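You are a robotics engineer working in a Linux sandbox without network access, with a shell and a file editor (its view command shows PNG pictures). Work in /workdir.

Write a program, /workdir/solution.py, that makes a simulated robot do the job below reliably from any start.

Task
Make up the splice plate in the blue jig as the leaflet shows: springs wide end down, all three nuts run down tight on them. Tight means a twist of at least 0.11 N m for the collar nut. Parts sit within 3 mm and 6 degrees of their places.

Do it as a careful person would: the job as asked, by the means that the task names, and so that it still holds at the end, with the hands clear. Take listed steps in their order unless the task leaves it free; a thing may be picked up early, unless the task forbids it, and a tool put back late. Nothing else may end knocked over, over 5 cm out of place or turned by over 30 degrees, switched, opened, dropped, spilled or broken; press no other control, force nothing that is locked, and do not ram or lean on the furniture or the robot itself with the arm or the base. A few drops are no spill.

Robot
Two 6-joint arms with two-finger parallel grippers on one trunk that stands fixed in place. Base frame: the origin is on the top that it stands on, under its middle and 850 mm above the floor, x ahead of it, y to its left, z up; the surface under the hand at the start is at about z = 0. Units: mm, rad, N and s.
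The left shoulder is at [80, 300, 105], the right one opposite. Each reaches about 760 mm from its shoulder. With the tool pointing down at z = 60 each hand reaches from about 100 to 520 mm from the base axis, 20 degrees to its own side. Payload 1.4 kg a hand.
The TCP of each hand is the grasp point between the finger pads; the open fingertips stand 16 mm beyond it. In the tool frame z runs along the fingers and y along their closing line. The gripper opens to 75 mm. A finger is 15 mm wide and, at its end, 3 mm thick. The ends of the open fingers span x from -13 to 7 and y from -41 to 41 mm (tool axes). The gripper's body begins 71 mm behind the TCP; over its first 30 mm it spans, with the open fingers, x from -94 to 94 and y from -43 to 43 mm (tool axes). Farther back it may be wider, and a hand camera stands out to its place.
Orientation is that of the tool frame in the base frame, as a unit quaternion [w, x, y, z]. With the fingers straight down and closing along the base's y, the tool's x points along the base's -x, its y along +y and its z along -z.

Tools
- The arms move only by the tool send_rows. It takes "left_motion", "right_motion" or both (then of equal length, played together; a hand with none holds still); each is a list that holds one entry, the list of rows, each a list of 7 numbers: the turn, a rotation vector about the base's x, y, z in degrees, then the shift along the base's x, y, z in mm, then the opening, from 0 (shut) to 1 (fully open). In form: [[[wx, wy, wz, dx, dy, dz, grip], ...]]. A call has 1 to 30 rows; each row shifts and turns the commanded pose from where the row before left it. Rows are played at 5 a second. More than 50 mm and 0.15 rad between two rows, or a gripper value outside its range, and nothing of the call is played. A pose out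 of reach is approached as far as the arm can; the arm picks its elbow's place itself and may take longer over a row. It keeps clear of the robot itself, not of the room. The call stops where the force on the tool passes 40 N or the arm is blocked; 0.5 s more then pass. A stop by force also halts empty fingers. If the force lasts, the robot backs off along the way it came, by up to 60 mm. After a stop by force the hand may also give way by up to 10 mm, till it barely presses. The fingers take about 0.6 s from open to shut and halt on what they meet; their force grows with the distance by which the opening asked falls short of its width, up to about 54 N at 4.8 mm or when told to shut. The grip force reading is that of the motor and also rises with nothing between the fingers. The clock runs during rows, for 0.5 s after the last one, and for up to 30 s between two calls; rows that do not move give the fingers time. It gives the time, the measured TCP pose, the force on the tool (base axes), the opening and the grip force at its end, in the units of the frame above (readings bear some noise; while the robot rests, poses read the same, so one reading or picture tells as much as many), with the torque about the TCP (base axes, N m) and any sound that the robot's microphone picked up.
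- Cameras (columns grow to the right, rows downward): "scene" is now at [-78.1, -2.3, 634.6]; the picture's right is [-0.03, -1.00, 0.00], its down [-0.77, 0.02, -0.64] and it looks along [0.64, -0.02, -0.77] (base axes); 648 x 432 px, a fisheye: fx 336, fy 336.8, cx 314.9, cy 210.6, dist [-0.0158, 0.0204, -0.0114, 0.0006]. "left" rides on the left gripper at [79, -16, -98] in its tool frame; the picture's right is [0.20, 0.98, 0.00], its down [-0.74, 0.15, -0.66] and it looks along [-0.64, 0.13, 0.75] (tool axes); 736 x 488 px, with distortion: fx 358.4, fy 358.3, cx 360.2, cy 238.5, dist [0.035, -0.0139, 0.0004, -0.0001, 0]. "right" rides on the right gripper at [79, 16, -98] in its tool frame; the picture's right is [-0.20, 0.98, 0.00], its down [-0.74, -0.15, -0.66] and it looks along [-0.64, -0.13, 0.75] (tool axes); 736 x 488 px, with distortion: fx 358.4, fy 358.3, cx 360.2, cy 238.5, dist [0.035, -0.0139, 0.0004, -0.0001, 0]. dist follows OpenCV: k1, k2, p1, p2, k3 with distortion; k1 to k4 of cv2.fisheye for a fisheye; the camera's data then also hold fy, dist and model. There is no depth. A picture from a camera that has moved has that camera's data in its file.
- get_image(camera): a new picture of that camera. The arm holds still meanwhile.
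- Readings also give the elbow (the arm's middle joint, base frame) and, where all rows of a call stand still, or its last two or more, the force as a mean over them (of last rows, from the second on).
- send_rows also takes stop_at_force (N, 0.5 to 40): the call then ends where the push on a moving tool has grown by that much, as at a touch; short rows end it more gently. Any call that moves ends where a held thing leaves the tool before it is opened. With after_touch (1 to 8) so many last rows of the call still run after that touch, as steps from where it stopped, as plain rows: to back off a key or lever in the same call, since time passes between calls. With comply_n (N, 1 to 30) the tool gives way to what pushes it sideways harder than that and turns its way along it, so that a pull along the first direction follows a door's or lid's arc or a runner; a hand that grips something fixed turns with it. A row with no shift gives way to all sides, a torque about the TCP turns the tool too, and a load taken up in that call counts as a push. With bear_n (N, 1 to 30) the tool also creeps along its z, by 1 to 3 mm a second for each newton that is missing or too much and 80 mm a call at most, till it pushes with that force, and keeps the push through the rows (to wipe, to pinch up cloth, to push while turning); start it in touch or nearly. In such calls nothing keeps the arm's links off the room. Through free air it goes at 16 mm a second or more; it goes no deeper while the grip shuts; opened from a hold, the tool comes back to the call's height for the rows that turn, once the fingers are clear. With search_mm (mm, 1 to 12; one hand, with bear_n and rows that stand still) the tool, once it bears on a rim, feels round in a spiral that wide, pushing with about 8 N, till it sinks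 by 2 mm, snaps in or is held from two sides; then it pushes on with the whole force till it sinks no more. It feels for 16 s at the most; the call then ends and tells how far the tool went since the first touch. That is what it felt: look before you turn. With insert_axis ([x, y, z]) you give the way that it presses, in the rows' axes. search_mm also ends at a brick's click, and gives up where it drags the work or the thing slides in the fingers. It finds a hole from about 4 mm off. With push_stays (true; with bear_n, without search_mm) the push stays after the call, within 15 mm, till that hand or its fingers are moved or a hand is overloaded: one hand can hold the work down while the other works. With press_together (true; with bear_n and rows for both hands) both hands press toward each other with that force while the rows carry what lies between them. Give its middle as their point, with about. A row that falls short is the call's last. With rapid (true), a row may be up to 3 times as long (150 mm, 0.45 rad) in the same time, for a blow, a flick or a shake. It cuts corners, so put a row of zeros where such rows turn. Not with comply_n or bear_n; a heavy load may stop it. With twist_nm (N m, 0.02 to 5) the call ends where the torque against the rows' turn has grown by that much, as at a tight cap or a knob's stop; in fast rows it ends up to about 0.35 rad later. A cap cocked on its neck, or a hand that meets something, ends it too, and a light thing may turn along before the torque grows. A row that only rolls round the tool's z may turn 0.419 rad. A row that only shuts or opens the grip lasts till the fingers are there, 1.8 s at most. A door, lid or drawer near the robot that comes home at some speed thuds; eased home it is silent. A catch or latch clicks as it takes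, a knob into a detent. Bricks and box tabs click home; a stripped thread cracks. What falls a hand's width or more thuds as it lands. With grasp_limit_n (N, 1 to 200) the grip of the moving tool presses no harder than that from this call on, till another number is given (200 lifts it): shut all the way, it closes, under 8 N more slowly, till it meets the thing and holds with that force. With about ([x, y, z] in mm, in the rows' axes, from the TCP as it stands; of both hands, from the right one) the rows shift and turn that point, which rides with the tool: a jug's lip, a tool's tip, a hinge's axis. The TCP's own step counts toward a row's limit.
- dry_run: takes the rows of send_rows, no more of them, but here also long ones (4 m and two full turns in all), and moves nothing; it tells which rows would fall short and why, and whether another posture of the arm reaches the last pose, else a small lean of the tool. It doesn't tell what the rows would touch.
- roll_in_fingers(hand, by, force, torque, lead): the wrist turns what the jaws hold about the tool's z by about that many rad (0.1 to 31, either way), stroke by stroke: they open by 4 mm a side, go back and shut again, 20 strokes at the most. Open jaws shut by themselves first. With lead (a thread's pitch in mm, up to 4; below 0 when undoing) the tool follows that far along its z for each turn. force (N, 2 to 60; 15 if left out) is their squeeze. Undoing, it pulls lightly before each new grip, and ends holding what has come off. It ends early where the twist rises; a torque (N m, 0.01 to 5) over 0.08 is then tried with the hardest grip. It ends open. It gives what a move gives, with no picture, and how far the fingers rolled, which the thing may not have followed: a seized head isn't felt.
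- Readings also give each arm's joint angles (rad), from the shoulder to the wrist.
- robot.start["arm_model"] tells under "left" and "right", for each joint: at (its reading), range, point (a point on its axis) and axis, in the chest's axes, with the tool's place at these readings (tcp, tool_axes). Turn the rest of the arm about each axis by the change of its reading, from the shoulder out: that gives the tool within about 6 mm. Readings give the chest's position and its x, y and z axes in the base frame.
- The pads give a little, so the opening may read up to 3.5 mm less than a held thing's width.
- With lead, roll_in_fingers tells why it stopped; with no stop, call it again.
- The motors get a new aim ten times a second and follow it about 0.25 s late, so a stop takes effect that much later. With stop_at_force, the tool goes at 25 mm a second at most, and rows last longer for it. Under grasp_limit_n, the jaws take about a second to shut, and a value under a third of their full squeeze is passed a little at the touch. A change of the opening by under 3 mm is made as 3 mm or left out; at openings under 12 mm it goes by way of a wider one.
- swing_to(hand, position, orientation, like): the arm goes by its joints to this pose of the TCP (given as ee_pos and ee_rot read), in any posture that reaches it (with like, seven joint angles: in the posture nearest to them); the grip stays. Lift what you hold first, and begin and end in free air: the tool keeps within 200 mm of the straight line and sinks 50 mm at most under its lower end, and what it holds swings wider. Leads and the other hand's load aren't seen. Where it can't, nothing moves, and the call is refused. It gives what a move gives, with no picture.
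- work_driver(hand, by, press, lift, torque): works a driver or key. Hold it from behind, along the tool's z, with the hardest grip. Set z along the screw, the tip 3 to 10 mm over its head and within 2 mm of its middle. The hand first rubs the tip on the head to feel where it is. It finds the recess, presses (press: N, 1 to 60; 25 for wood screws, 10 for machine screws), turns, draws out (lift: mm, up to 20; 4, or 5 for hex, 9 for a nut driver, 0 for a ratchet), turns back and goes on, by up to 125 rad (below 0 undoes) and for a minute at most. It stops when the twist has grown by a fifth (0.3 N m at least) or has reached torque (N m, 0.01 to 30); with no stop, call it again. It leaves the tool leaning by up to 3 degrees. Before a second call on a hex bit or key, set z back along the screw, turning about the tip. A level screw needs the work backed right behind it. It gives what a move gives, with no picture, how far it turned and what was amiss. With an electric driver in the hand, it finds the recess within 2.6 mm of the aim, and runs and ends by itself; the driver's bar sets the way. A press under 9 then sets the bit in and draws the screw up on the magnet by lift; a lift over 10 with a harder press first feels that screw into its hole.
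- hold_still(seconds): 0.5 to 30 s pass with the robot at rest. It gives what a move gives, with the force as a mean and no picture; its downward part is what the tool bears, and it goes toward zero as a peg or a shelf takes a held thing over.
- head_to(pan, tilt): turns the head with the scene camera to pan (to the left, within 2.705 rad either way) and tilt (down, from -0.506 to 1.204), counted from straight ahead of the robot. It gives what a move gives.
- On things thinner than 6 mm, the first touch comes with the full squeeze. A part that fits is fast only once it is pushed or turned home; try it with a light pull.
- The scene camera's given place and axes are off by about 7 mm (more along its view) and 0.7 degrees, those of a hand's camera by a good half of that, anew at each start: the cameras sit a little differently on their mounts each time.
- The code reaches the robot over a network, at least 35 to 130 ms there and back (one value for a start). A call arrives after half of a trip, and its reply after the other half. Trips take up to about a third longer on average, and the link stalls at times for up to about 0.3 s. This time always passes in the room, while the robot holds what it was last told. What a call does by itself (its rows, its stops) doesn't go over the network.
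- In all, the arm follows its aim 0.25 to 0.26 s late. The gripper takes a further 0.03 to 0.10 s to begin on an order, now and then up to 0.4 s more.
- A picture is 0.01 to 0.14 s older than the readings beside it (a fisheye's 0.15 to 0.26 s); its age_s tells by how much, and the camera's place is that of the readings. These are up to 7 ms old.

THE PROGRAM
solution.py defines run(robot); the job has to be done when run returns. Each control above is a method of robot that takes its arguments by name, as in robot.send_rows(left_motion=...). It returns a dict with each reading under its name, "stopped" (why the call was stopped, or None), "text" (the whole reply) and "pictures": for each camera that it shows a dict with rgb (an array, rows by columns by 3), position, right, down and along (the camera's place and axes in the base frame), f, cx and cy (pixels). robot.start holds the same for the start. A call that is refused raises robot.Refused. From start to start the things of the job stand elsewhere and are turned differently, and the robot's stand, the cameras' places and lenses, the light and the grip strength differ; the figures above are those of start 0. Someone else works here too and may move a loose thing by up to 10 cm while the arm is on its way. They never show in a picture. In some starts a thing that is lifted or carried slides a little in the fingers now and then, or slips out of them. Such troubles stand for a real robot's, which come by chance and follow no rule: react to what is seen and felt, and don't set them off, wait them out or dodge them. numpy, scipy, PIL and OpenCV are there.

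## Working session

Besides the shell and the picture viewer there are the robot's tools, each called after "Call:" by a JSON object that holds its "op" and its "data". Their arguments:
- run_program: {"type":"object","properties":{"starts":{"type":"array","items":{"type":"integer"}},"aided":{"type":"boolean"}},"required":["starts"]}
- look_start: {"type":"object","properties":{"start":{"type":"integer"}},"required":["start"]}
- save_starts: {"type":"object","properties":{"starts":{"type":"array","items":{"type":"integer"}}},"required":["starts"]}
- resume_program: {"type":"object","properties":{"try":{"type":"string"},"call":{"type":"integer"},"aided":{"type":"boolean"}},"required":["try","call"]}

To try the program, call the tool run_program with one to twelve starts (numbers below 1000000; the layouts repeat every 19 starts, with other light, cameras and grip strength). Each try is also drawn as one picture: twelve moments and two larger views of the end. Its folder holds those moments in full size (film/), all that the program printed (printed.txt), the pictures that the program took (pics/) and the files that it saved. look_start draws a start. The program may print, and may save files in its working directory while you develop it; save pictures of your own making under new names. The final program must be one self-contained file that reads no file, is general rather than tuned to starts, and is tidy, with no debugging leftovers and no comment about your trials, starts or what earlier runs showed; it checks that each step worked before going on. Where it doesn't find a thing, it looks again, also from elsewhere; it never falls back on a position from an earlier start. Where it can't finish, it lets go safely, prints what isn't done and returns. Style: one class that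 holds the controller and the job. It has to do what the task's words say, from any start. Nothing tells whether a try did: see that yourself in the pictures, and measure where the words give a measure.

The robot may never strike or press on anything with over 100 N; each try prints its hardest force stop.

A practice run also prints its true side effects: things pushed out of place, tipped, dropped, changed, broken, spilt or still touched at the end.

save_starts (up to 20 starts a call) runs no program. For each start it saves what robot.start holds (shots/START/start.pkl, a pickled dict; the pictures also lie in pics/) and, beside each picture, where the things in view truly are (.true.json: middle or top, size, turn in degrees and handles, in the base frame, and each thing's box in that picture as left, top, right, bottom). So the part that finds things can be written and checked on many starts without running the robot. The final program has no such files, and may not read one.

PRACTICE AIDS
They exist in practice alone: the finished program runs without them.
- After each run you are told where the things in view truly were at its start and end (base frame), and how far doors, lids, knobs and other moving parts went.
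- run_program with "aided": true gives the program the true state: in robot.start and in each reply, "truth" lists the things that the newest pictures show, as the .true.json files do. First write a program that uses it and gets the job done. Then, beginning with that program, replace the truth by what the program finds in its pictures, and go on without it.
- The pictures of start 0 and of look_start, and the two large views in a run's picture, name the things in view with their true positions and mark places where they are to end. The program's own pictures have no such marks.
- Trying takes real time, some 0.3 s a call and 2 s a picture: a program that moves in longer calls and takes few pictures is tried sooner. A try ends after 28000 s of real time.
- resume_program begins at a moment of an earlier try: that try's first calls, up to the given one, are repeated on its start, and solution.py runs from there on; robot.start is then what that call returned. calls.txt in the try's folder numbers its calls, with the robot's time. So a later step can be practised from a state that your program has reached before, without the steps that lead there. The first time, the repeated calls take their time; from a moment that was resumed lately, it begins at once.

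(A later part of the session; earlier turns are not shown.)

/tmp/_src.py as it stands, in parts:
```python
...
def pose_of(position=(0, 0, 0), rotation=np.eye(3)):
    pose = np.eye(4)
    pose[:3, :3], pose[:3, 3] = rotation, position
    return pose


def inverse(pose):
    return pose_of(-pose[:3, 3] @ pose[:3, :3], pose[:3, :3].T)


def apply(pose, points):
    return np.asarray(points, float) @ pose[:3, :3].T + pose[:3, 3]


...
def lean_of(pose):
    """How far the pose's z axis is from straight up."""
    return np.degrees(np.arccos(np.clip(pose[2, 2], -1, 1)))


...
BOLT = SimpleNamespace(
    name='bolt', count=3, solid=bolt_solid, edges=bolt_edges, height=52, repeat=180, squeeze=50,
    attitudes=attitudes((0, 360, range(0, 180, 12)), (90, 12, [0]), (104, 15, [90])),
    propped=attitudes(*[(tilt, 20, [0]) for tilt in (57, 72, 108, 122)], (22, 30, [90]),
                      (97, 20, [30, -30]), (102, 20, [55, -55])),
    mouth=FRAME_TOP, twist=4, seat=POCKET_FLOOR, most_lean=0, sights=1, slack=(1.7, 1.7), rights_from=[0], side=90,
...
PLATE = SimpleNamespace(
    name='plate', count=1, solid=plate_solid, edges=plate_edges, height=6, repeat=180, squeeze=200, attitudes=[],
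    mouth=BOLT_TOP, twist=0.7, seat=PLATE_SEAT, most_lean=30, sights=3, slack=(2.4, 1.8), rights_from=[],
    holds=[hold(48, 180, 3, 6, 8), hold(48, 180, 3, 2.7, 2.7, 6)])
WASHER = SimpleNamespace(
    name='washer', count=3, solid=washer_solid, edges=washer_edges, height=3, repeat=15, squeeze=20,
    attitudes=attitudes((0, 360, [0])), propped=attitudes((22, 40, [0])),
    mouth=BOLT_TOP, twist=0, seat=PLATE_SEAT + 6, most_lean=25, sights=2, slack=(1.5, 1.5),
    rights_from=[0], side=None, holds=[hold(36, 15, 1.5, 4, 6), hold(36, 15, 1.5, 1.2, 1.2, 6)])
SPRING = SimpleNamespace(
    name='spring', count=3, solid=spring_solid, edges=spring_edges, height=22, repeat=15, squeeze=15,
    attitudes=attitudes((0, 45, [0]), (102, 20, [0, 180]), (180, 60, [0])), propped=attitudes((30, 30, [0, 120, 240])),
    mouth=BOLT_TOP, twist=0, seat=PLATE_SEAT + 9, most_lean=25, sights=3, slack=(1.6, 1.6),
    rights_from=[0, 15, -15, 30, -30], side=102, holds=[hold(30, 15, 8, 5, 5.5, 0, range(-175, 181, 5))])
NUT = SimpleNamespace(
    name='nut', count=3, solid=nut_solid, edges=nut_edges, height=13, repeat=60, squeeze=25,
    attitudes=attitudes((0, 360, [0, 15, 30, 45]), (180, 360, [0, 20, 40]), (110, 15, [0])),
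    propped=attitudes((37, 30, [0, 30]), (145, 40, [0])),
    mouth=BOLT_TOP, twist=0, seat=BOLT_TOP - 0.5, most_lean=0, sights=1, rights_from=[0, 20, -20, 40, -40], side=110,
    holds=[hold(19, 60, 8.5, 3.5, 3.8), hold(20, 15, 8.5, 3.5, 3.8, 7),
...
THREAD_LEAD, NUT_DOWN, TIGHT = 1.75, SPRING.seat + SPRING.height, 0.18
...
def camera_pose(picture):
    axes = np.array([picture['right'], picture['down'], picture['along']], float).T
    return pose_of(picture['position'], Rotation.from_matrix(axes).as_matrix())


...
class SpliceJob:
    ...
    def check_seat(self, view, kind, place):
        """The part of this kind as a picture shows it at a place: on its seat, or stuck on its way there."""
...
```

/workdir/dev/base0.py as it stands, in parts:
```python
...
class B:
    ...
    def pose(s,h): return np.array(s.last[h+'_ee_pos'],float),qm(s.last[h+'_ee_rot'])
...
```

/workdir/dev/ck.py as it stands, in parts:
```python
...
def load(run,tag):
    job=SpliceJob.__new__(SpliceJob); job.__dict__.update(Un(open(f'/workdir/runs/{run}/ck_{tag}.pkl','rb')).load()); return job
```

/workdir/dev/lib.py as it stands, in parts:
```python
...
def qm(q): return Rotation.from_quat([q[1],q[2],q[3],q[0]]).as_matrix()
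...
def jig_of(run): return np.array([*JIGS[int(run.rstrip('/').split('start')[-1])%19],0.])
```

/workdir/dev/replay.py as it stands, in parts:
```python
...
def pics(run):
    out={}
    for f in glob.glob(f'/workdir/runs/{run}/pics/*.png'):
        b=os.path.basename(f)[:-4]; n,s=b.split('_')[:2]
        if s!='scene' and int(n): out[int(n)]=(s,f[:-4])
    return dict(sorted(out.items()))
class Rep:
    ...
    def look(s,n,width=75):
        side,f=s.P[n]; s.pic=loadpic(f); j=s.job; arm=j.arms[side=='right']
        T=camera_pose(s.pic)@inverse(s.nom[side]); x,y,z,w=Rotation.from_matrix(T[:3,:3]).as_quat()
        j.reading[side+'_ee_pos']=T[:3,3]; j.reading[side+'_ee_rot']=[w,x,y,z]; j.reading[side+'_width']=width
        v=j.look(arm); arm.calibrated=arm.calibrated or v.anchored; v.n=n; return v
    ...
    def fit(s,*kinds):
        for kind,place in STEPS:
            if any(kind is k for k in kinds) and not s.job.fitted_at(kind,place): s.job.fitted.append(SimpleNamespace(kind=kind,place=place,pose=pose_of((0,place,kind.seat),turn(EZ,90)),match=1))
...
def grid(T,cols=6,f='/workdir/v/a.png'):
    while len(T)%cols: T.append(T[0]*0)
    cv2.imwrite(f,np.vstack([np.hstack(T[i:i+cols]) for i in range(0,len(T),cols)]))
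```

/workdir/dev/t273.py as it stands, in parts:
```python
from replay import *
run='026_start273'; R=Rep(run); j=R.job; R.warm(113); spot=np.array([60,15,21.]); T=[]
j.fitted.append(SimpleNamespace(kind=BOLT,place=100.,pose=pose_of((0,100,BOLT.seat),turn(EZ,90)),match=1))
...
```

View /workdir/v/a.png

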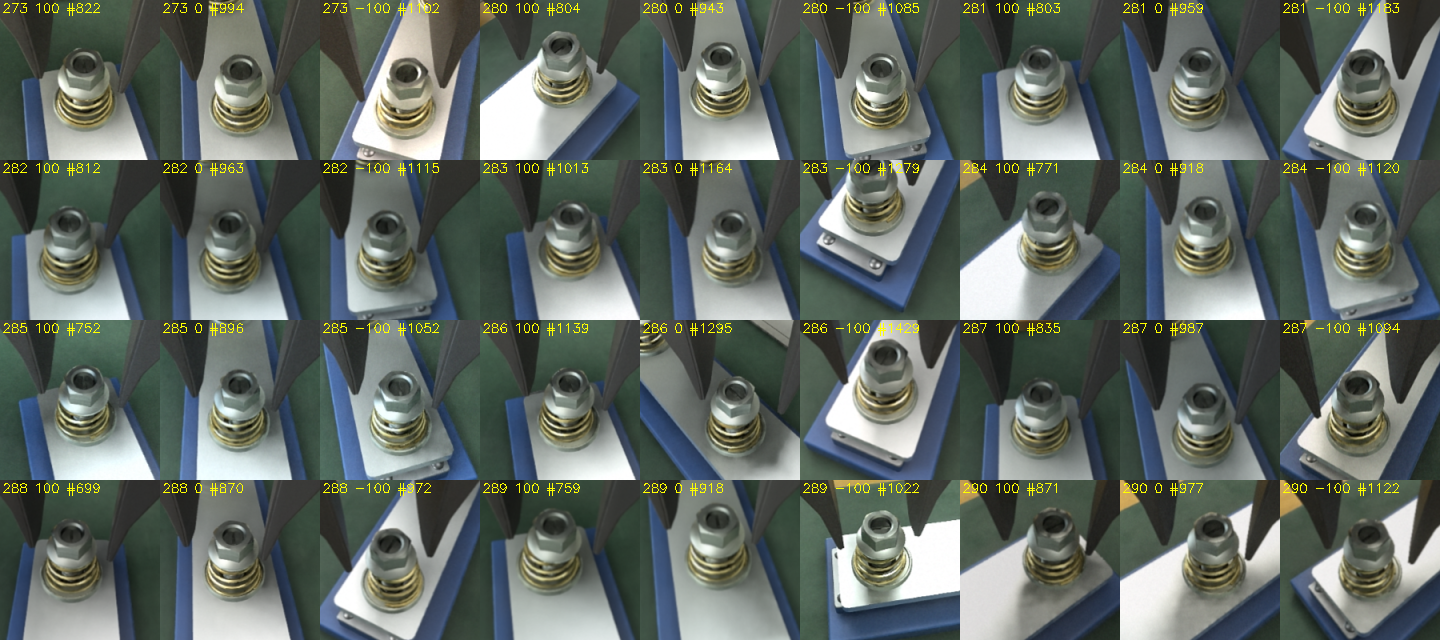

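```bash
cd /workdir/dev; export OMP_NUM_THREADS=1 OPENBLAS_NUM_THREADS=1; cat > tend.py <<'E'
from replay import *
for arg in sys.argv[1:]:
    run,lo=arg.split(':'); lo=int(lo); r=Rep(run); j=r.job; ns=list(r.P)
    for n in ns[:12]: r.look(n)
    r.fit(BOLT,PLATE,WASHER)
    j.fitted.append(SimpleNamespace(kind=NUT,place=100.,pose=pose_of((0,100,NUT_DOWN)),match=1))
    S=[]
    for n in ns:
        if n<=lo or len(S)>=8: continue
        d=json.load(open(r.P[n][1]+'.json')); loc=apply(inverse(camera_pose(d)),jig_of(run)+[0,100,55.])
        if not(np.linalg.norm(loc)<270 and loc[2]>0 and abs(loc[0]/loc[2])<.85 and abs(loc[1]/loc[2])<.55): continue
        v=r.look(n); s=j.check_seat(v,SPRING,100.)
        if s.match>.45: S.append([s.pose[0,3],s.pose[1,3]-100,s.match,lean_of(s.pose)])
    S=np.array(S); print(run,len(S),'median',np.median(S,0).round(1) if len(S) else None,'spread',S[:,:2].std(0).round(1) if len(S) else None,flush=True)
E
(timeout 400 python tend.py 027_start280:804 027_start283:1013 027_start284:771 027_start273:822 & timeout 400 python tend.py 027_start285:752 027_start288:699 027_start289:759 027_start281:803; wait)
python - <<'E'
from replay import *
T=[]
for run in ('026_start273','027_start273'):
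    P=pics(run); ns=[n for n in P if 113<n<215][:12]
    for n in ns:
        im=cv2.rotate(cv2.imread(P[n][1]+'.png'),cv2.ROTATE_180); im=cv2.resize(im,(276,183),interpolation=cv2.INTER_AREA); cv2.putText(im,f'{run[:3]} #{n}{P[n][0][0]}',(2,14),0,.5,(0,255,255),1); T.append(im)
    while len(T)%6: T.append(T[0]*0)
grid(T,6)
E
```

```text
027_start280 8 median [-0.2 -1.4  0.6  0.1] spread [1.1 1.5]
027_start285 8 median [-0.7  1.   0.6  0.1] spread [0.2 1.1]
027_start288 8 median [-0.  -1.8  0.7  0.1] spread [0.3 1.4]
027_start283 8 median [1.4 0.9 0.6 0.1] spread [0.2 1. ]
027_start284 8 median [0.6 1.1 0.6 0.1] spread [0.6 0.7]
027_start289 4 median [-1.2  0.4  0.6  0.1] spread [1.4 2.3]
027_start281 3 median [-0.1  2.   0.6  0.1] spread [1.6 1.8]
027_start273 4 median [ 1.  -0.2  0.6  0.1] spread [0.5 0.7]
```

View /workdir/v/a.png

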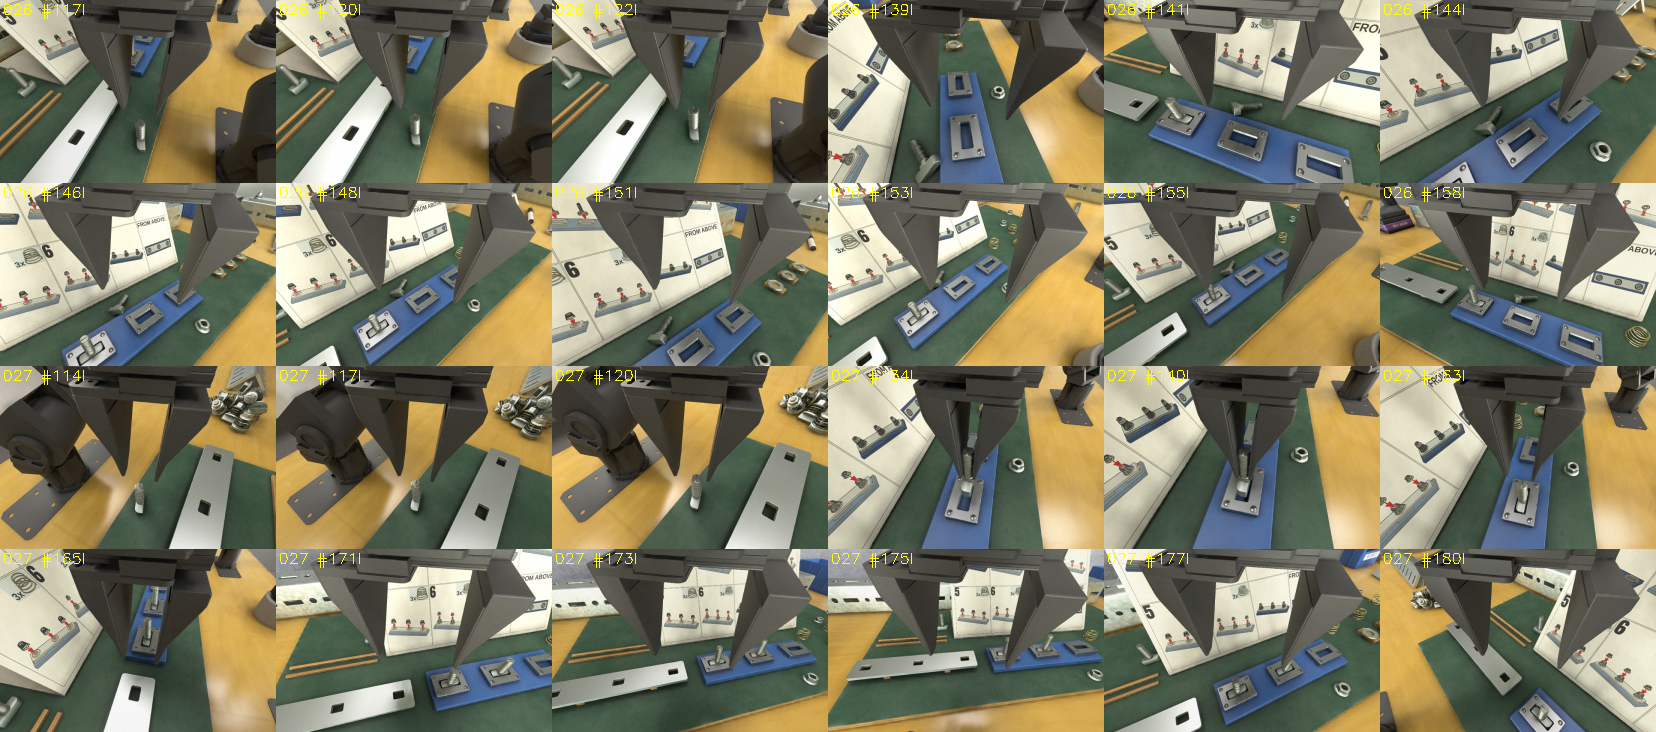

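```bash
cd /workdir/dev; export OMP_NUM_THREADS=1 OPENBLAS_NUM_THREADS=1; cat > picks.py <<'E'
from replay import *
st=pickle.load(open('/workdir/shots/0/start.pkl','rb'))
nom={s:inverse(pose_of(st[s+'_ee_pos'],qm(st[s+'_ee_rot'])))@camera_pose(st['pictures'][s]) for s in('left','right')}
for run in sys.argv[1:]:
    P=pics(run); J=jig_of(run); out=[]; last=None
    for n,(side,f) in P.items():
        T=camera_pose(json.load(open(f+'.json')))@inverse(nom[side]); p=T[:3,3]+T[:3,2]*25; q=p-J
        on=abs(q[0])<30 and abs(q[1])<130
        if on and T[2,3]<135:
            tag='J%+d'%round(q[1]/100)
            if tag!=last: out.append(tag); last=tag
        elif not on and T[2,3]<82 and p[2]<62:
            out.append('%d%s(%d,%d)'%(n,side[0],p[0],p[1])); last=None
    print(run[-3:],sum('(' in o for o in out),' '.join(out))
E
python picks.py $(cd ../runs; ls -d 027*)
```

```text
273 17 J+1 J+0 216l(427,309) 227l(441,282) J-1 300l(281,349) 318l(288,323) J+0 J+1 J-1 369r(262,-215) 371r(285,-212) J+1 442r(280,-272) J+0 493r(275,-332) J-1 J+1 J-1 J+0 J+1 554r(332,-150) J+1 J+0 608r(342,-255) J+0 J-1 657r(369,-371) J-1 J+1 734l(202,-45) J+1 J+0 872r(388,-274) 879r(392,-274) 882r(216,-110) 905l(206,-111) J+0 1012r(427,-370) J-1
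280 19 J+1 J+0 155l(150,326) 165l(146,320) J-1 233l(223,505) J+0 J+1 J-1 289l(226,-67) 303l(231,-87) J+1 368l(227,-133) J+0 419r(227,-182) J-1 J+1 J-1 J+0 J+1 J-1 J+1 558l(298,-71) J+1 J+0 609l(296,-133) J+0 J-1 662r(299,-182) J-1 J+1 717l(199,9) J+1 J+0 828r(368,-117) 835r(369,-115) 837r(201,21) 860l(206,5) J+0 J-1 968r(446,-223) 975r(451,-223) 977r(202,18) 1000l(207,3) J-1
281 20 J+1 J+0 J-1 219l(233,346) J+0 J+1 J-1 J+0 J+1 J-1 307r(227,-214) J+1 355r(229,-273) J+0 403r(227,-334) J-1 J+1 J-1 J+0 J+1 460r(297,-205) J+1 J+0 536r(287,-292) J+0 J-1 615r(436,-336) 640r(360,-406) 643r(364,-406) J-1 J+1 722l(173,-115) J+1 J+0 835r(388,-318) 843r(389,-315) 847r(171,-76) 870l(157,-73) J+0 J-1 991r(135,-366) 1061r(136,-368) 1069r(135,-375) 1072r(260,-125) 1088r(260,-151) 1094r(263,-139) J-1
282 23 J+1 J+0 213l(440,414) 223l(454,392) J-1 293l(282,445) J+0 J+1 J-1 343l(275,-109) J+1 411r(280,-163) J+0 453r(281,-231) J-1 J+1 J-1 J+0 J+1 509l(354,-104) 511l(364,-101) J+1 J+0 567r(348,-164) J+0 J-1 631r(380,-284) 640r(384,-286) 642r(254,-19) 659r(224,-18) 664r(253,-23) J-1 J+1 724l(347,111) J+1 J+0 839r(342,-218) 846r(343,-218) 849r(249,-14) 873l(256,-35) J+0 J-1 988r(492,-307) 990r(496,-288) 997r(496,-277) 1021l(305,-33) J-1
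283 16 J+1 J+0 J-1 395l(280,402) J+0 J+1 J-1 447l(273,-168) J+1 497r(281,-210) J+0 619r(281,-280) J-1 J+1 J-1 J+0 J+1 675l(205,-107) J+1 J+0 751r(352,-236) J+0 J-1 806r(350,-284) J-1 J+1 891r(337,-76) 898r(347,-78) 900r(255,-61) 924l(255,-91) J+1 J+0 1039r(451,-216) 1046r(454,-214) 1049r(243,-62) 1073l(254,-89) J+0 J-1 1185r(398,-314) J-1
284 32 64l(415,454) 76l(430,430) J+1 J+0 J-1 222l(280,499) J+0 J+1 J-1 275l(274,-63) J+1 320l(272,-125) J+0 363r(281,-181) J-1 J+1 J-1 J+0 J+1 450r(423,-52) 458r(427,-49) 460r(206,0) 482l(211,-23) J+1 J+0 536l(346,-115) J+0 J-1 594r(348,-224) 596r(353,-230) 605r(354,-236) 607r(203,-98) 625r(208,-66) 630l(205,-110) J-1 J+1 681l(309,20) J+1 J+0 797r(408,-125) 804r(411,-123) 808r(204,-2) 831l(206,-17) J+0 J-1 940r(478,-231) 942r(490,-251) 956r(491,-230) 958r(492,-252) 967r(496,-266) 988r(292,46) 997r(306,24) 1005r(300,37) 1007r(250,28) 1030l(249,13) J-1
285 17 J+1 J+0 J-1 181l(281,398) J+0 J+1 J-1 236l(272,-158) J+1 283r(279,-223) J+0 329r(277,-288) J-1 J+1 J-1 J+0 J+1 408l(334,-171) J+1 J+0 493r(368,-229) J+0 517l(205,-13) J+0 J-1 593r(348,-287) J-1 J+1 669l(308,-96) J+1 J+0 779r(420,-226) 786r(422,-225) 788r(260,-90) 810l(249,-86) J+0 J-1 925r(231,-314) 932r(233,-315) 935r(217,-121) 948l(199,-111) J-1
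286 34 138l(457,558) 150l(470,563) 153l(466,463) 179l(451,481) 181l(459,475) 192l(473,457) 215l(445,493) 256l(331,501) 269l(330,505) 271l(467,470) 297l(445,487) 299l(461,477) 314l(474,457) 339l(445,491) J+1 389l(450,377) 399l(455,350) J+0 J-1 516l(279,404) J+0 J+1 J-1 567l(271,-172) J+1 635r(281,-218) J+0 683r(281,-287) J-1 J+1 J-1 J+0 J+1 788l(173,-130) J+1 J+0 886r(468,-172) J+0 J-1 945r(398,-335) 954r(399,-341) 956r(205,-73) 974r(225,-74) 978r(213,-70) J-1 J+1 1055l(300,-116) J+1 J+0 1167r(491,-249) 1175r(492,-250) 1177r(253,-71) 1200l(254,-93) J+0 J-1 1313r(469,-344) 1315r(473,-343) J-1
287 20 J+1 205l(510,263) J+0 J-1 313l(284,299) J+0 J+1 J-1 367r(275,-258) J+1 413r(279,-318) J+0 455r(279,-381) J-1 J+1 J-1 J+0 J+1 517l(176,-29) J+1 J+0 568r(350,-320) J+0 J-1 649r(385,-424) 651r(384,-431) 659r(389,-434) 661r(252,-183) 681r(279,-181) 685r(257,-184) J-1 J+1 741l(198,-145) J+1 861r(415,-319) 869r(418,-321) 871r(214,-104) 888r(219,-99) 895l(199,-115) J+0 J-1 1008r(510,-407) J-1
288 17 J-1 65l(396,539) J+1 J+0 J-1 187l(278,390) J+0 J+1 J-1 240l(288,-156) J+1 281r(281,-219) J+0 334r(280,-284) J-1 J+1 J-1 J+0 J+1 438l(342,-125) 440l(343,-145) J+1 J+0 502r(330,-134) J+0 J-1 559r(480,-241) J-1 J+1 613l(321,-63) J+1 J+0 727r(406,-232) 734r(407,-231) 753r(281,-192) 760r(283,-192) 762r(256,-81) 785l(257,-81) J+0 J-1 889r(420,-286) J-1
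289 14 J-1 130l(332,486) J+1 J+0 J-1 256l(231,336) J+0 J+1 J-1 313r(229,-201) J+1 355r(233,-271) J+0 400r(230,-334) J-1 J+1 J-1 J+0 462r(294,-202) J+1 516r(302,-268) J+0 J-1 595r(379,-362) J-1 672l(152,-70) J+1 798r(372,-271) 805r(375,-271) 809r(154,-69) 832l(170,-58) J+0 J-1 937r(430,-348) J-1
290 14 J+1 J+0 J-1 363l(279,798) J+0 J+1 J-1 418l(278,244) J+1 461l(278,176) J+0 527l(278,108) J-1 J+1 J-1 J+0 J+1 580l(344,232) J+1 J+0 661l(350,177) J+0 J-1 735l(357,80) J-1 J+1 787l(235,294) J+1 J+0 890l(420,176) J+0 J-1 1005l(218,75) 1007l(213,52) 1015l(211,47) 1019l(211,95) 1039l(205,102) J-1
```

```bash
cd /workdir; cat dev/devjob.py | head -120; cat dev/e7.py; sed -n 1,148p src/50_job.py; sed -n 125,142p runs/026_start273/calls.txt
```

```text
# ======================================================================= development harness only
import pickle, time, traceback, os, sys
np.set_printoptions(linewidth=200, suppress=True, precision=2)
KINDS = {'bare bolt': BOLT, 'splice plate': PLATE, 'dished washer': WASHER, 'cone spring': SPRING, 'collar nut': NUT}
TNAME = {k.name: n for n, k in KINDS.items()}
JIGS={0:(280,100),1:(280,100),2:(280,0),3:(280,100),4:(230,50),5:(280,500),6:(230,150),7:(280,50),8:(230,100),9:(280,150),10:(280,100),11:(280,150),12:(230,100),13:(230,0),14:(230,200),15:(230,50),16:(280,150),17:(280,100),18:(280,200)}
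START = int(os.getcwd().split('start')[-1].split('_')[0]); J = np.array([*JIGS[START % 19], 0.])
class Cap(Exception): pass
CAP = 2600
class Logged:
    def __init__(s, robot):
        s._r = robot; s.start = robot.start; s.Refused = robot.Refused; s.log = []; s.views = []
        s.tr = robot.start.get('truth'); s.n = 0
    def __getattr__(s, name):
        f = getattr(s._r, name)
        def call(**k):
            try: o = f(**k)
            except s.Refused as e:
                say('   REFUSED', s.n, name, str(e)[:300]); raise
            s.n += 1
            if o.get('time_s', 0) > CAP: raise Cap()
            e = {a: b for a, b in o.items() if a != 'pictures'}
            if o.get('truth'): s.tr = o['truth']
            s.log.append((name, s.n, k, e, 0))
            if name == 'dry_run': say('   DRY', s.n, o['text'][:130]); return o
            if 'reach' in o['text'] or 'at its end' in o['text']: say('   SHORT', s.n, [l for l in o['text'].split('\n') if 'reach' in l or 'its end' in l][0][:150])
            if 'ound' in o['text'].replace('round', '').replace('found', ''): say('   SOUND', s.n, [l for l in o['text'].split('\n') if 'ound' in l][0][:150])
            if o.get('stopped'): say('   STOP', s.n, name, o['stopped'])
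            return o
        return call
    def save(s): pickle.dump(s.log, open('log.pkl', 'wb')); pickle.dump(s.views, open('views.pkl', 'wb'))
LOGF = open('dev.txt', 'w')
def say(*a): print(*a, file=LOGF, flush=True)
def brief(job, arm, tag=''):
    r = job.reading; t = job.tool(arm)
    say(f"{job.robot.n:4d} t={r['time_s']:.0f} {tag:14s}", arm.side[0], t[:3, 3].round(1), (-t[:2, 2] * 57.3).round(1), 'yaw %.0f' % bearing(-t[:3, 0]), 'F', r[arm.side + '_wrist_force'], 'w', r[arm.side + '_width'], r[arm.side + '_gripper_force'])
class Pk(pickle.Pickler):
    def persistent_id(s, o): return o.name if any(o is k for k in KINDS.values()) else None
class Un(pickle.Unpickler):
    def persistent_load(s, n): return KINDS[TNAME[n]]
def checkpoint(job, tag):
    job.reading = job.robot.hold_still(seconds=0.5)
    Pk(open(f'ck_{tag}.pkl', 'wb')).dump({k: v for k, v in job.__dict__.items() if k not in ('robot', 'troubles')}); say('CHECKPOINT', tag, job.robot.n); job.robot.save()
def restore(R, path):
    job = Dev.__new__(Dev); job.__dict__.update(Un(open(path, 'rb')).load()); job.robot = R; job.troubles = (RuntimeError, ValueError, cv2.error, R.Refused); job.reading = R.start; return job
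def note(job): say('    ', [l for l in job.reading['text'].split('\n') if not l.startswith(('left_', 'right_', 'time_s', 'chest', 'head', 'truth'))])
def vs(job, kind, pose):
    c = middle(kind, pose); T = [t for t in job.robot.tr or [] if t['name'] == TNAME[kind.name]]
    o = f"{kind.name} {c.round(1)} lean {lean_of(pose):.1f} yaw {bearing(pose[:3, 0]):.0f}"
    if T:
        t = min(T, key=lambda t: np.linalg.norm(t['centre'] - J - c)); o += f" | true {t['centre'] - J} tilt {t['tilt']} yaw {t['yaw']}"
    return o
def truths(job, near=None):
    return [(t['name'].split()[1], (t['centre'] - J).astype(int).tolist(), t['tilt'], int(t['yaw'])) for t in job.robot.tr or [] if t['name'] in KINDS and (near is None or np.abs(t['centre'] - J - [0, near, 0])[:2].max() < 30)]
class Dev(SpliceJob):
    def stamp(self): return f"{self.robot.n:4d} t{self.reading['time_s']:.0f}"
    def look(self, arm):
        t1 = self.tool(arm); v = super().look(arm); R = self.robot
        R.views.append(dict(n=R.n, side=arm.side, pose=v.pose, tool=v.tool, opening=v.opening, anchored=v.anchored, truth=R.tr, mount=arm.mount,
                            held=arm.held and (arm.held.kind.name, arm.held.pose), fitted=[(t.kind.name, t.pose) for t in self.fitted],
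                            loose=[(t.kind.name, t.pose) for t in self.loose], tag=sys._getframe(1).f_code.co_name, jump=step_between(t1, v.tool)))
        v.n = R.n; v.jump = step_between(t1, v.tool)
        return v
    def calibrate(self, arm): super().calibrate(arm); say(self.stamp(), 'calibrated', arm.side, arm.calibrated)
    def note(self, thing):
        super().note(thing)
        if any(t is thing for t in self.loose): say(self.stamp(), ' note %.2f' % thing.match, vs(self, thing.kind, thing.pose))
    def search(self, *a, **k):
        say(self.stamp(), 'search', self.lost_at, [k.name for k in self.missing(a[1])]); super().search(*a, **k); say(self.stamp(), 'searched; missing', [k.name for k in self.missing(a[1])])
    def locate(self, view, thing, *a, **k):
        super().locate(view, thing, *a, **k); say(self.stamp(), ' locate %.2f' % thing.match, vs(self, thing.kind, thing.pose))
    def forget(self, thing): say(self.stamp(), ' FORGET %.2f' % thing.match, vs(self, thing.kind, thing.pose)); super().forget(thing)
    def check_load(self, view, *a, **k):
        h = view.arm.held; b = h.pose; h.match = super().check_load(view, *a, **k)
        say(self.stamp(), ' load %.2f' % h.match, 'd', step_between(b, h.pose).round(0), vs(self, h.kind, view.tool @ h.pose), 'jump', view.jump[:3].round(1)); return h.match
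    def check_bolt(self, view, place):
        b = [t for t in self.fitted if t.place == place][0]; p = b.pose; o = super().check_bolt(view, place); say(self.stamp(), ' bolt', p is not b.pose, vs(self, BOLT, b.pose)); return o
    def wriggle(self, arm, **k):
        z = self.underside(arm); super().wriggle(arm, **k); say(self.stamp(), ' WRIGGLE %.1f -> %.1f' % (z, self.underside(arm)))
    def check_seat(self, view, kind, place):
        o = super().check_seat(view, kind, place); say(self.stamp(), ' seat %.2f' % o.match, o.kind and vs(self, kind, o.pose)); return o
    def check_nut(self, view, nut, place):
        b = nut.pose; super().check_nut(view, nut, place); say(self.stamp(), ' nut dz %.1f dyaw %.0f' % (nut.pose[2, 3] - b[2, 3], wrapped(bearing(nut.pose[:3, 0]) - bearing(b[:3, 0]), 60)), vs(self, NUT, nut.pose))
    def roll(self, arm, start, degrees, *a, **k):
        o = super().roll(arm, start, degrees, *a, **k); r = self.reading
        if degrees < 0: say(self.stamp(), ' roll %.0f' % degrees, o, 'tool', self.tool(arm)[:3, 3].round(1), 'w', r[arm.side + '_width'], 'F', r[arm.side + '_wrist_force'], 'Tz', r[arm.side + '_wrist_torque'][2])
        return o
    def advance(self, arm, goal, *a, **k):
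        n = self.robot.n; o = super().advance(arm, goal, *a, **k); say(self.stamp(), f' adv {self.robot.n - n} short {o:.1f} miss', step_between(goal, self.tool(arm))[:3].round(1), 'F', self.reading[arm.side + '_wrist_force']); return o
    def plan(self, thing, place):
        m = super().plan(thing, place); g = m and m.grip
        say(self.stamp(), ' plan', thing.kind.name, place, g and (g.arm.side, 'lean', g.lean, 'lvl', g.hold.level, 'bite', g.hold.bite, 'open', g.opening, 'give', g.give, 'direct' if m.direct else 'relay')); return m
    def take(self, thing, grip):
        try: super().take(thing, grip)
        finally: say(self.stamp(), ' width', self.opening(grip.arm))
    def let_go(self, arm):
        o = super().let_go(arm); say(self.stamp(), ' let go', vs(self, o.kind, o.pose)); return o
    def attempt(self, kind, place):
        say(self.stamp(), 'ATTEMPT', kind.name, place, 'cpu %.0f' % time.process_time())
        try: return super().attempt(kind, place)
        except Exception as e: say(self.stamp(), 'TROUBLE', repr(e), [f.name for f in traceback.extract_tb(e.__traceback__)][1:]); raise
    def centre(self, ring, place):
        say(self.stamp(), ' PINCH', vs(self, ring.kind, ring.pose)); return super().centre(ring, place)
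    def inspect_place(self, kind, place, *views):
        o = super().inspect_place(kind, place, *views); say(self.stamp(), ' merged %.2f' % o.match, o.kind and vs(self, kind, o.pose)); return o
    def still_sits(self, kind, place):
        try: o = super().still_sits(kind, place)
        except Exception as e: say(self.stamp(), 'TROUBLE in review', repr(e)); raise
        if not o: say(self.stamp(), 'UNFIT', kind.name, place)
        return o
    def recover(self, place):
        try: return super().recover(place)
        except Exception as e: say(self.stamp(), 'TROUBLE in recover', repr(e)); raise
    def fit(self, kind, place):
        checkpoint(self, f'{kind.name}{place:.0f}'); super().fit(kind, place); say(self.stamp(), 'FITTED', kind.name, place, truths(self, place))
def run(robot):
    R = Logged(robot); job = restore(R, RESUME) if RESUME else Dev(R)
    try: main(R, job)
def main(R, job):
    job.work(); R.get_image(camera='scene')

# ------------------------------------------------------------------------------------------ job

# After so many seconds no further attempt is begun.
PATIENCE = 3800.0


class SpliceJob:
    """Drives both arms through the leaflet's steps, checking each with the hand cameras."""

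    def __init__(self, robot):
        self.robot = robot
        self.troubles = (RuntimeError, ValueError, cv2.error, robot.Refused)
        self.reading = robot.start
        self.stand = np.eye(4)
        self.state = np.zeros(3 + 2 * len(ERROR_SIGMAS))
        self.covariance = np.diag(np.r_[12.0, 12.0, 2.0, ERROR_SIGMAS, ERROR_SIGMAS] ** 2)
        self.arms = []
        for index, side in enumerate(('left', 'right')):
            first = 3 + index * len(ERROR_SIGMAS)
            arm = SimpleNamespace(side=side, base=np.array(robot.start['arm_model'][side]['point'][0][:2]),
                                  errors=slice(first, first + len(ERROR_SIGMAS)), trim=np.eye(4), grip=1.0,
                                  calibrated=False, held=None, parked=False, last_view=pose_of(EZ * 999))
            arm.mount = inverse(self.read_pose(arm)) @ camera_pose(robot.start['pictures'][side])
            self.arms.append(arm)
        self.loose, self.fitted, self.vacated, self.lost_at, self.turning = [], [], [], {}, None
        self.unseen, self.tried, self.touch_ups, self.reviewed = dict.fromkeys(SWINGS, LOOKOUTS), [], Counter(), set()

    # ------------------------------------------------------------------ readings and calibration

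    def read_pose(self, arm):
        w, x, y, z = self.reading[f'{arm.side}_ee_rot']
        return pose_of(self.reading[f'{arm.side}_ee_pos'], Rotation.from_quat([x, y, z, w]).as_matrix())

    def opening(self, arm):
        return self.reading[f'{arm.side}_width']

    def footing(self, state):
        """The robot's base frame within the jig's frame."""
        return pose_of((*state[:2], 0), spin(2, np.radians(state[2]))) @ self.stand

    def modelled(self, arm, joints, state):
        errors = state[arm.errors]
        true = tool_pose(arm.base, joints + joint_errors(joints, errors))
        return self.footing(state) @ true @ pose_of(errors[10:])

    def tool(self, arm):
        """Where the tool truly is."""
        return arm.trim @ self.modelled(arm, joints_for(arm.base, self.read_pose(arm)), self.state)

    def joints_at(self, arm, pose):
        """The joint readings at which the tool truly has this pose."""
        errors = self.state[arm.errors]
        true = joints_for(arm.base, inverse(arm.trim @ self.footing(self.state)) @ pose @ pose_of(-errors[10:]))
        return true - joint_errors(true - joint_errors(true, errors), errors)

    def look(self, arm):
        """Takes a picture with the hand's camera and corrects the arm's model by what is fixed in it."""
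        picture = self.robot.get_image(camera=arm.side)['pictures'][arm.side]
        arm.trim = np.eye(4)
        view = make_view(picture, arm.mount)
        self.mask_gripper(view, self.opening(arm))
        view.arm = arm
        self.register(view)
        arm.last_view = view.tool
        return view

    @staticmethod
    def mask_gripper(view, opening):
        """Marks what the gripper hides in a view whose pose is still that in the tool frame."""
        rail = [(x, y, z) for x in (10, -95) for y in (-opening / 2 - 26, opening / 2 + 26) for z in (-57, -68)]
        solids = [finger_corners(opening, side)[:, i:i + 2].reshape(-1, 3)
                  for side in (-1, 1) for i in range(len(FINGER_Z) - 1)]
        for corners in solids + [rail]:
            cv2.fillConvexPoly(view.clear, cv2.convexHull(project(view, corners).round().astype(np.int32)), 0)
        view.clear = cv2.erode(view.clear, np.ones((9, 9), np.uint8))

    def calibrate_mount(self, arm, pictures):
        """Finds how the camera sits on the hand from pictures of the open fingers; tells whether it did."""
        edges = finger_edges(self.opening(arm))
        views = [make_view(picture, arm.mount) for picture in pictures]
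        grain = cv2.GaussianBlur(np.mean([view.grain for view in views], 0), (0, 0), 1.2)
        right, down, along = arm.mount[:3, :3].T
        found = [(match, shift + depth * along) for depth in np.arange(-32, 32.1, 2) for match, shift in best_shifts(
            views[0], placed(pose_of(depth * along), edges), shift_grid(15, 0.5, (right, down)), grain)]
        fingers = pose_of(max(found, key=lambda best: best[0])[1])
        fingers = fit_pose(views, lambda view, pose: placed(pose, edges), fingers, fingers,
                           spread(5, 5, 5, 0.3, 0.3, 0.3), (4, 3, 2, 2, 2))
        if min(max(support(view, half)[0] for view in views) for half in np.split(placed(fingers, edges), 2)) < 0.55:
            return False
        arm.mount = inverse(fingers) @ arm.mount
        return True

    def register(self, view):
        """Sets the view's pose by the jig and the board in it: one Kalman update of the arm's model."""
        arm = view.arm
        joints = joints_for(arm.base, self.read_pose(arm))
        expected = self.modelled(arm, joints, self.state)
        slopes = np.zeros((6, len(self.state)))
        for index in [0, 1, 2, *range(arm.errors.start, arm.errors.stop)]:
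            changed = self.modelled(arm, joints, self.state + 0.01 * np.eye(len(self.state))[index])
            slopes[:, index] = step_between(expected, changed) / 0.01
        doubt = slopes @ self.covariance @ slopes.T + np.diag(np.square([1.0, 1.0, 1.0, 0.3, 0.3, 0.3]))
        stiffness = np.linalg.inv(doubt)
        view.pose = expected @ arm.mount
        eye, solid = view.pose[:3, 3], self.screen(arm, expected)
        board = unhidden(board_edges(), eye, solid, 300)
        border, fine = unhidden(blue_edges(eye), eye, solid, 60), unhidden(jig_edges(eye), eye, solid, 60)
        marks = np.vstack([fine, board, *self.bolt_marks(view, expected)])
        blue, green = blueness(view), greenness(view)
        widest = np.clip(4 * np.sqrt(np.trace(doubt[:3, :3])), 20, 60)
        tool = expected
        for reach in [*np.geomspace(widest, 5, 2 + int(widest / 10)), 4, 4, 3, 2, 2]:
            sets = [(border, blue), (board, green)] if reach > 4 else [(marks, None)]
            found = [find_edges(view, edges, reach, shade) for edges, shade in sets]
            found = [(points, distance, -gradient) for points, distance, gradient in found]
            step, information = solve_step(found, tool[:3, 3], stiffness, step_between(expected, tool), reach / 2.5)
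            tool = nudged(tool, step)
            view.pose = tool @ arm.mount
        view.anchored = support(view, fine)[0] > 0.4
        if arm.calibrated or view.anchored:
            gain = self.covariance @ slopes.T
            self.state = self.state + gain @ stiffness @ step_between(expected, tool)
            self.covariance -= gain @ information @ np.linalg.inv(np.eye(6) + doubt @ information) @ gain.T
            arm.trim = tool @ inverse(self.modelled(arm, joints, self.state))
        view.tool = self.tool(arm)
        view.pose = view.tool @ arm.mount
        view.opening = self.opening(arm)

    def bolt_marks(self, view, tool):
        """The edges of the fitted bolts above the washers: marks near the work when the plate hides the jig."""
        for bolt in self.fitted:
            if bolt.kind is BOLT and bolt.place != self.turning:
                pose = pose_of((0, bolt.place, BOLT.seat), turn(EZ, 90))
                edges = part_edges(view, BOLT, pose, self.screen(view.arm, tool, bolt))
                yield edges[edges[:, 2] > SPRING.seat + 4]

    def screen(self, arm, tool, but=None):
        """The solid of all that is known to hide things from a hand's camera."""
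        things = [(thing.kind, thing.pose) for thing in self.fitted if thing is not but]
        if arm.held and arm.held is not but:
            things.append((arm.held.kind, tool @ arm.held.pose))

        def solid(points):
            return np.min([jig_solid(points), leaflet_solid(points) - 4]
                          + [kind.solid(apply(inverse(pose), points)) - 1 for kind, pose in things], 0)
        return solid

125 234.4 s send_rows
126 234.6 s get_image
127 239.3 s send_rows
128 239.5 s get_image
129 243.3 s send_rows
130 243.4 s get_image
131 249.8 s send_rows
132 249.9 s get_image
133 256.5 s send_rows
134 256.6 s get_image
135 263.9 s send_rows
136 264.0 s get_image
137 273.0 s send_rows
138 273.1 s get_image
139 281.5 s send_rows
140 281.7 s get_image
141 283.5 s send_rows
142 283.7 s get_image
```

```bash
cd /workdir/dev; export OMP_NUM_THREADS=1 OPENBLAS_NUM_THREADS=1; python - <<'E'
from replay import *
T=[]
for s,a,b in ((285,490,520),(288,727,762),(281,612,645),(288,495,520)):
    run=f'027_start{s}'; P=pics(run); ns=[n for n in P if a<=n<=b]; print(s,ns); ns=ns[:7] if len(ns)<=7 else [ns[i] for i in np.linspace(0,len(ns)-1,7).round().astype(int)]
    for n in ns:
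        im=cv2.rotate(cv2.imread(P[n][1]+'.png'),cv2.ROTATE_180)[40:400,130:600]; im=cv2.resize(im,(270,207),interpolation=cv2.INTER_AREA); cv2.putText(im,f'{s} #{n}{P[n][0][0]}',(2,14),0,.5,(0,255,255),1); T.append(im)
    while len(T)%7: T.append(T[0]*0)
grid(T,7)
E
```

```text
285 [491, 493, 506, 509, 511, 513, 515, 517]
288 [727, 734, 740, 751, 753, 760, 762]
281 [613, 615, 628, 630, 634, 638, 640, 643]
288 [497, 500, 502, 512, 519]
```

View /workdir/v/a.png

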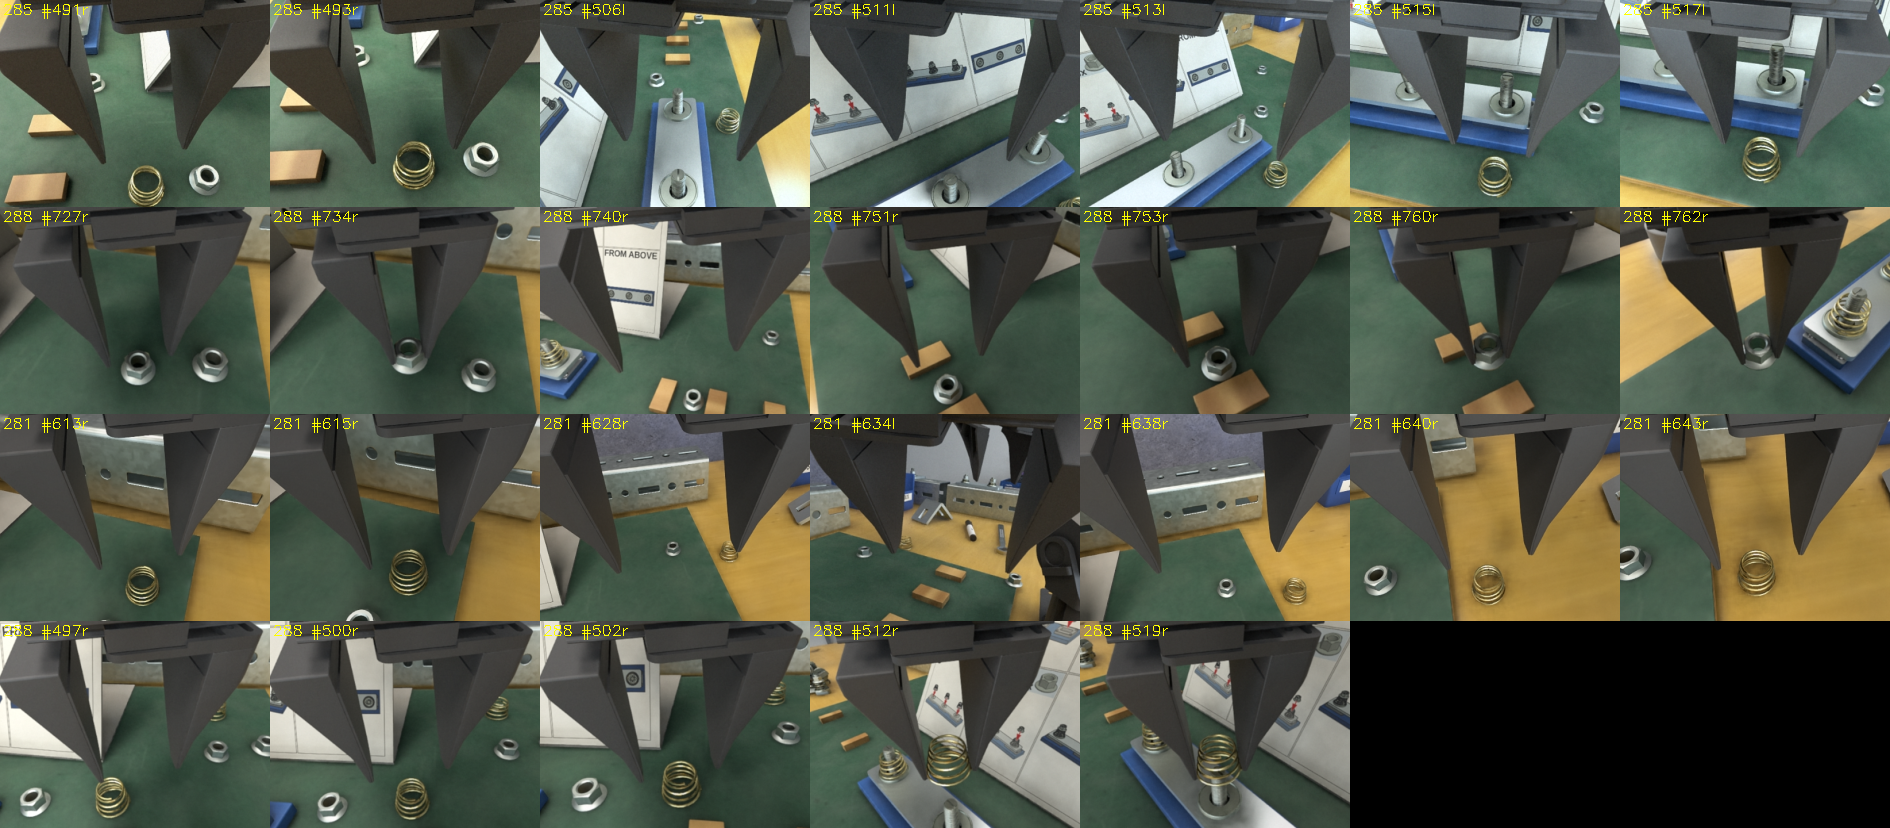

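```bash
cd /workdir/dev; export OMP_NUM_THREADS=1 OPENBLAS_NUM_THREADS=1; python - <<'E'
from replay import *
T=[]
for s,a,b in ((281,985,1072),(286,192,275),(283,60,220),(283,220,390),(290,60,360),(284,956,1007)):
    run=f'027_start{s}'; P=pics(run); ns=[n for n in P if a<=n<=b]; print(s,ns); ns=ns[:10] if len(ns)<=10 else [ns[i] for i in np.linspace(0,len(ns)-1,10).round().astype(int)]
    for n in ns:
        im=cv2.rotate(cv2.imread(P[n][1]+'.png'),cv2.ROTATE_180)[40:420,150:580]; im=cv2.resize(im,(196,173),interpolation=cv2.INTER_AREA); cv2.putText(im,f'{s} #{n}{P[n][0][0]}',(2,14),0,.5,(0,255,255),1); T.append(im)
    while len(T)%10: T.append(T[0]*0)
grid(T,10)
E
cd /workdir; grep -n "def find_jig" -A48 src/*.py | cut -d- -f3- | head -90; grep -n get_image runs/026_start273/calls.txt | sed -n 20,40p; ls runs/026_start273/pics/*.png | sed -n 22,44p | xargs -n1 basename | tr '\n' ' '; tail -12 dev/devjob.py
```

```text
281 [989, 991, 999, 1059, 1061, 1069, 1072]
286 [192, 196, 215, 219, 221, 233, 236, 238, 241, 243, 245, 253, 256, 269, 271]
283 [62, 64, 67, 69, 71, 74, 76, 80, 83, 86, 91, 93, 96, 99, 102, 106, 108, 112, 115, 117, 121, 123, 126, 128, 130, 133, 149, 156, 168, 171, 173, 185, 193, 208, 214]
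283 [221, 226, 245, 247, 261, 267, 282, 313, 315, 318, 320, 332, 334, 350, 352, 354, 367, 374]
290 [86, 101, 104, 114, 119, 137, 141, 143, 156, 163, 183, 231, 234, 246, 250, 267, 269, 271, 283, 290, 314, 316, 318, 332, 339, 359]
284 [956, 958, 967, 970, 988, 995, 997, 1005, 1007]
src/60_plan.py:142:    def find_jig(self):
        """Draws both hands back and finds the jig with the head's camera."""
        for arm in self.arms:
            pose = self.read_pose(arm)
            joints = joints_for(arm.base, pose)
            self.glide(arm, shifted(pose, EX * min(0.0, 240 - pose[0, 3])), 30)
            self.sweep(arm, tool_pose(arm.base, np.r_[np.sign(arm.base[1]) * 0.7, PARKED, joints[5]]))
            arm.parked = True
        best = (0.0, None)
        for pan in (0.2, 0.8, -0.5):
            self.reading = self.robot.head_to(pan=pan, tilt=0.9)
            self.reading = self.robot.hold_still(seconds=0.5)
            picture = self.robot.get_image(camera='scene')['pictures']['scene']
            best = max(best, jig_in(make_view(picture, camera_pose(picture))), key=lambda found: found[0])
            if best[0] > 0.45:
                break
        if best[0] < 0.15:
            raise RuntimeError('the jig was not found')
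        self.stand = inverse(best[1])

    def calibrate(self, arm):
        """Learns how the camera sits on the hand and how far the joints' readings are off."""
        pictures, mounted, good = [self.robot.start['pictures'][arm.side]], False, 0
        near = np.clip(self.base_of(arm)[1], -80, 80)
        for y, distance, swing in ((near / 2, 270, 0), (near, 230, 55), (near, 230, -55), (0, 240, 0), (near, 300, 25)):
            _, pose = self.vantage(arm, np.array([0, y, JIG_TOP]), distance, swing)
            if pose is not None and good < 3:
                if not mounted:
                    pictures.append(self.robot.get_image(camera=arm.side)['pictures'][arm.side])
                    mounted = self.calibrate_mount(arm, pictures)
                self.travel(arm, pose)
                good += self.look(arm).anchored
                arm.calibrated = mounted and good > 0

    # ------------------------------------------------------------------------------ finding parts

    def missing(self, least_match):
        """The kinds of which not all parts are set in, or known with this match and likely to be real."""
        known = self.fitted + [thing for thing in self.loose if thing.match > least_match and promising(thing)]
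        return [kind for kind in PARTS if sum(thing.kind is kind for thing in known) < kind.count]

    def is_surplus(self, thing):
        """Whether all the parts of a thing's kind are known better than it, so that it is likely something else."""
        better = self.fitted + [other for other in self.loose if other.match > thing.match]
        return sum(other.kind is thing.kind for other in better) >= thing.kind.count

    def note(self, thing):
        """Keeps a thing that was seen, unless something that is better known has its place."""
        if thing.match > FAINT and not any(clash(thing, other) for other in self.fitted):
51:51 136.6 s get_image
53:53 139.5 s get_image
65:65 156.8 s get_image
72:72 162.2 s get_image
93:93 182.6 s get_image
96:96 187.0 s get_image
99:99 189.9 s get_image
101:101 192.0 s get_image
116:116 211.9 s get_image
118:118 217.2 s get_image
120:120 220.8 s get_image
122:122 222.7 s get_image
124:124 229.5 s get_image
126:126 234.6 s get_image
128:128 239.5 s get_image
130:130 243.4 s get_image
132:132 249.9 s get_image
134:134 256.6 s get_image
136:136 264.0 s get_image
138:138 273.1 s get_image
140:140 281.7 s get_image
061_right.png 066_left.png 069_left.png 083_left.png 090_left.png 113_left.png 117_left.png 120_left.png 122_left.png 139_left.png 141_left.png 144_left.png 146_left.png 148_left.png 151_left.png 153_left.png 155_left.png 158_left.png 160_left.png 163_left.png 165_left.png 168_left.png 170_left.png         return o
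    def recover(self, place):
        try: return super().recover(place)
        except Exception as e: say(self.stamp(), 'TROUBLE in recover', repr(e)); raise
    def fit(self, kind, place):
        checkpoint(self, f'{kind.name}{place:.0f}'); super().fit(kind, place); say(self.stamp(), 'FITTED', kind.name, place, truths(self, place))
def run(robot):
    R = Logged(robot); job = restore(R, RESUME) if RESUME else Dev(R)
    try: main(R, job)
    except Exception as e: say(traceback.format_exc()); print('EXC', repr(e))
    say('END', job.stamp(), 'cpu %.0f' % time.process_time(), truths(job)); R.save()
RESUME = None
```

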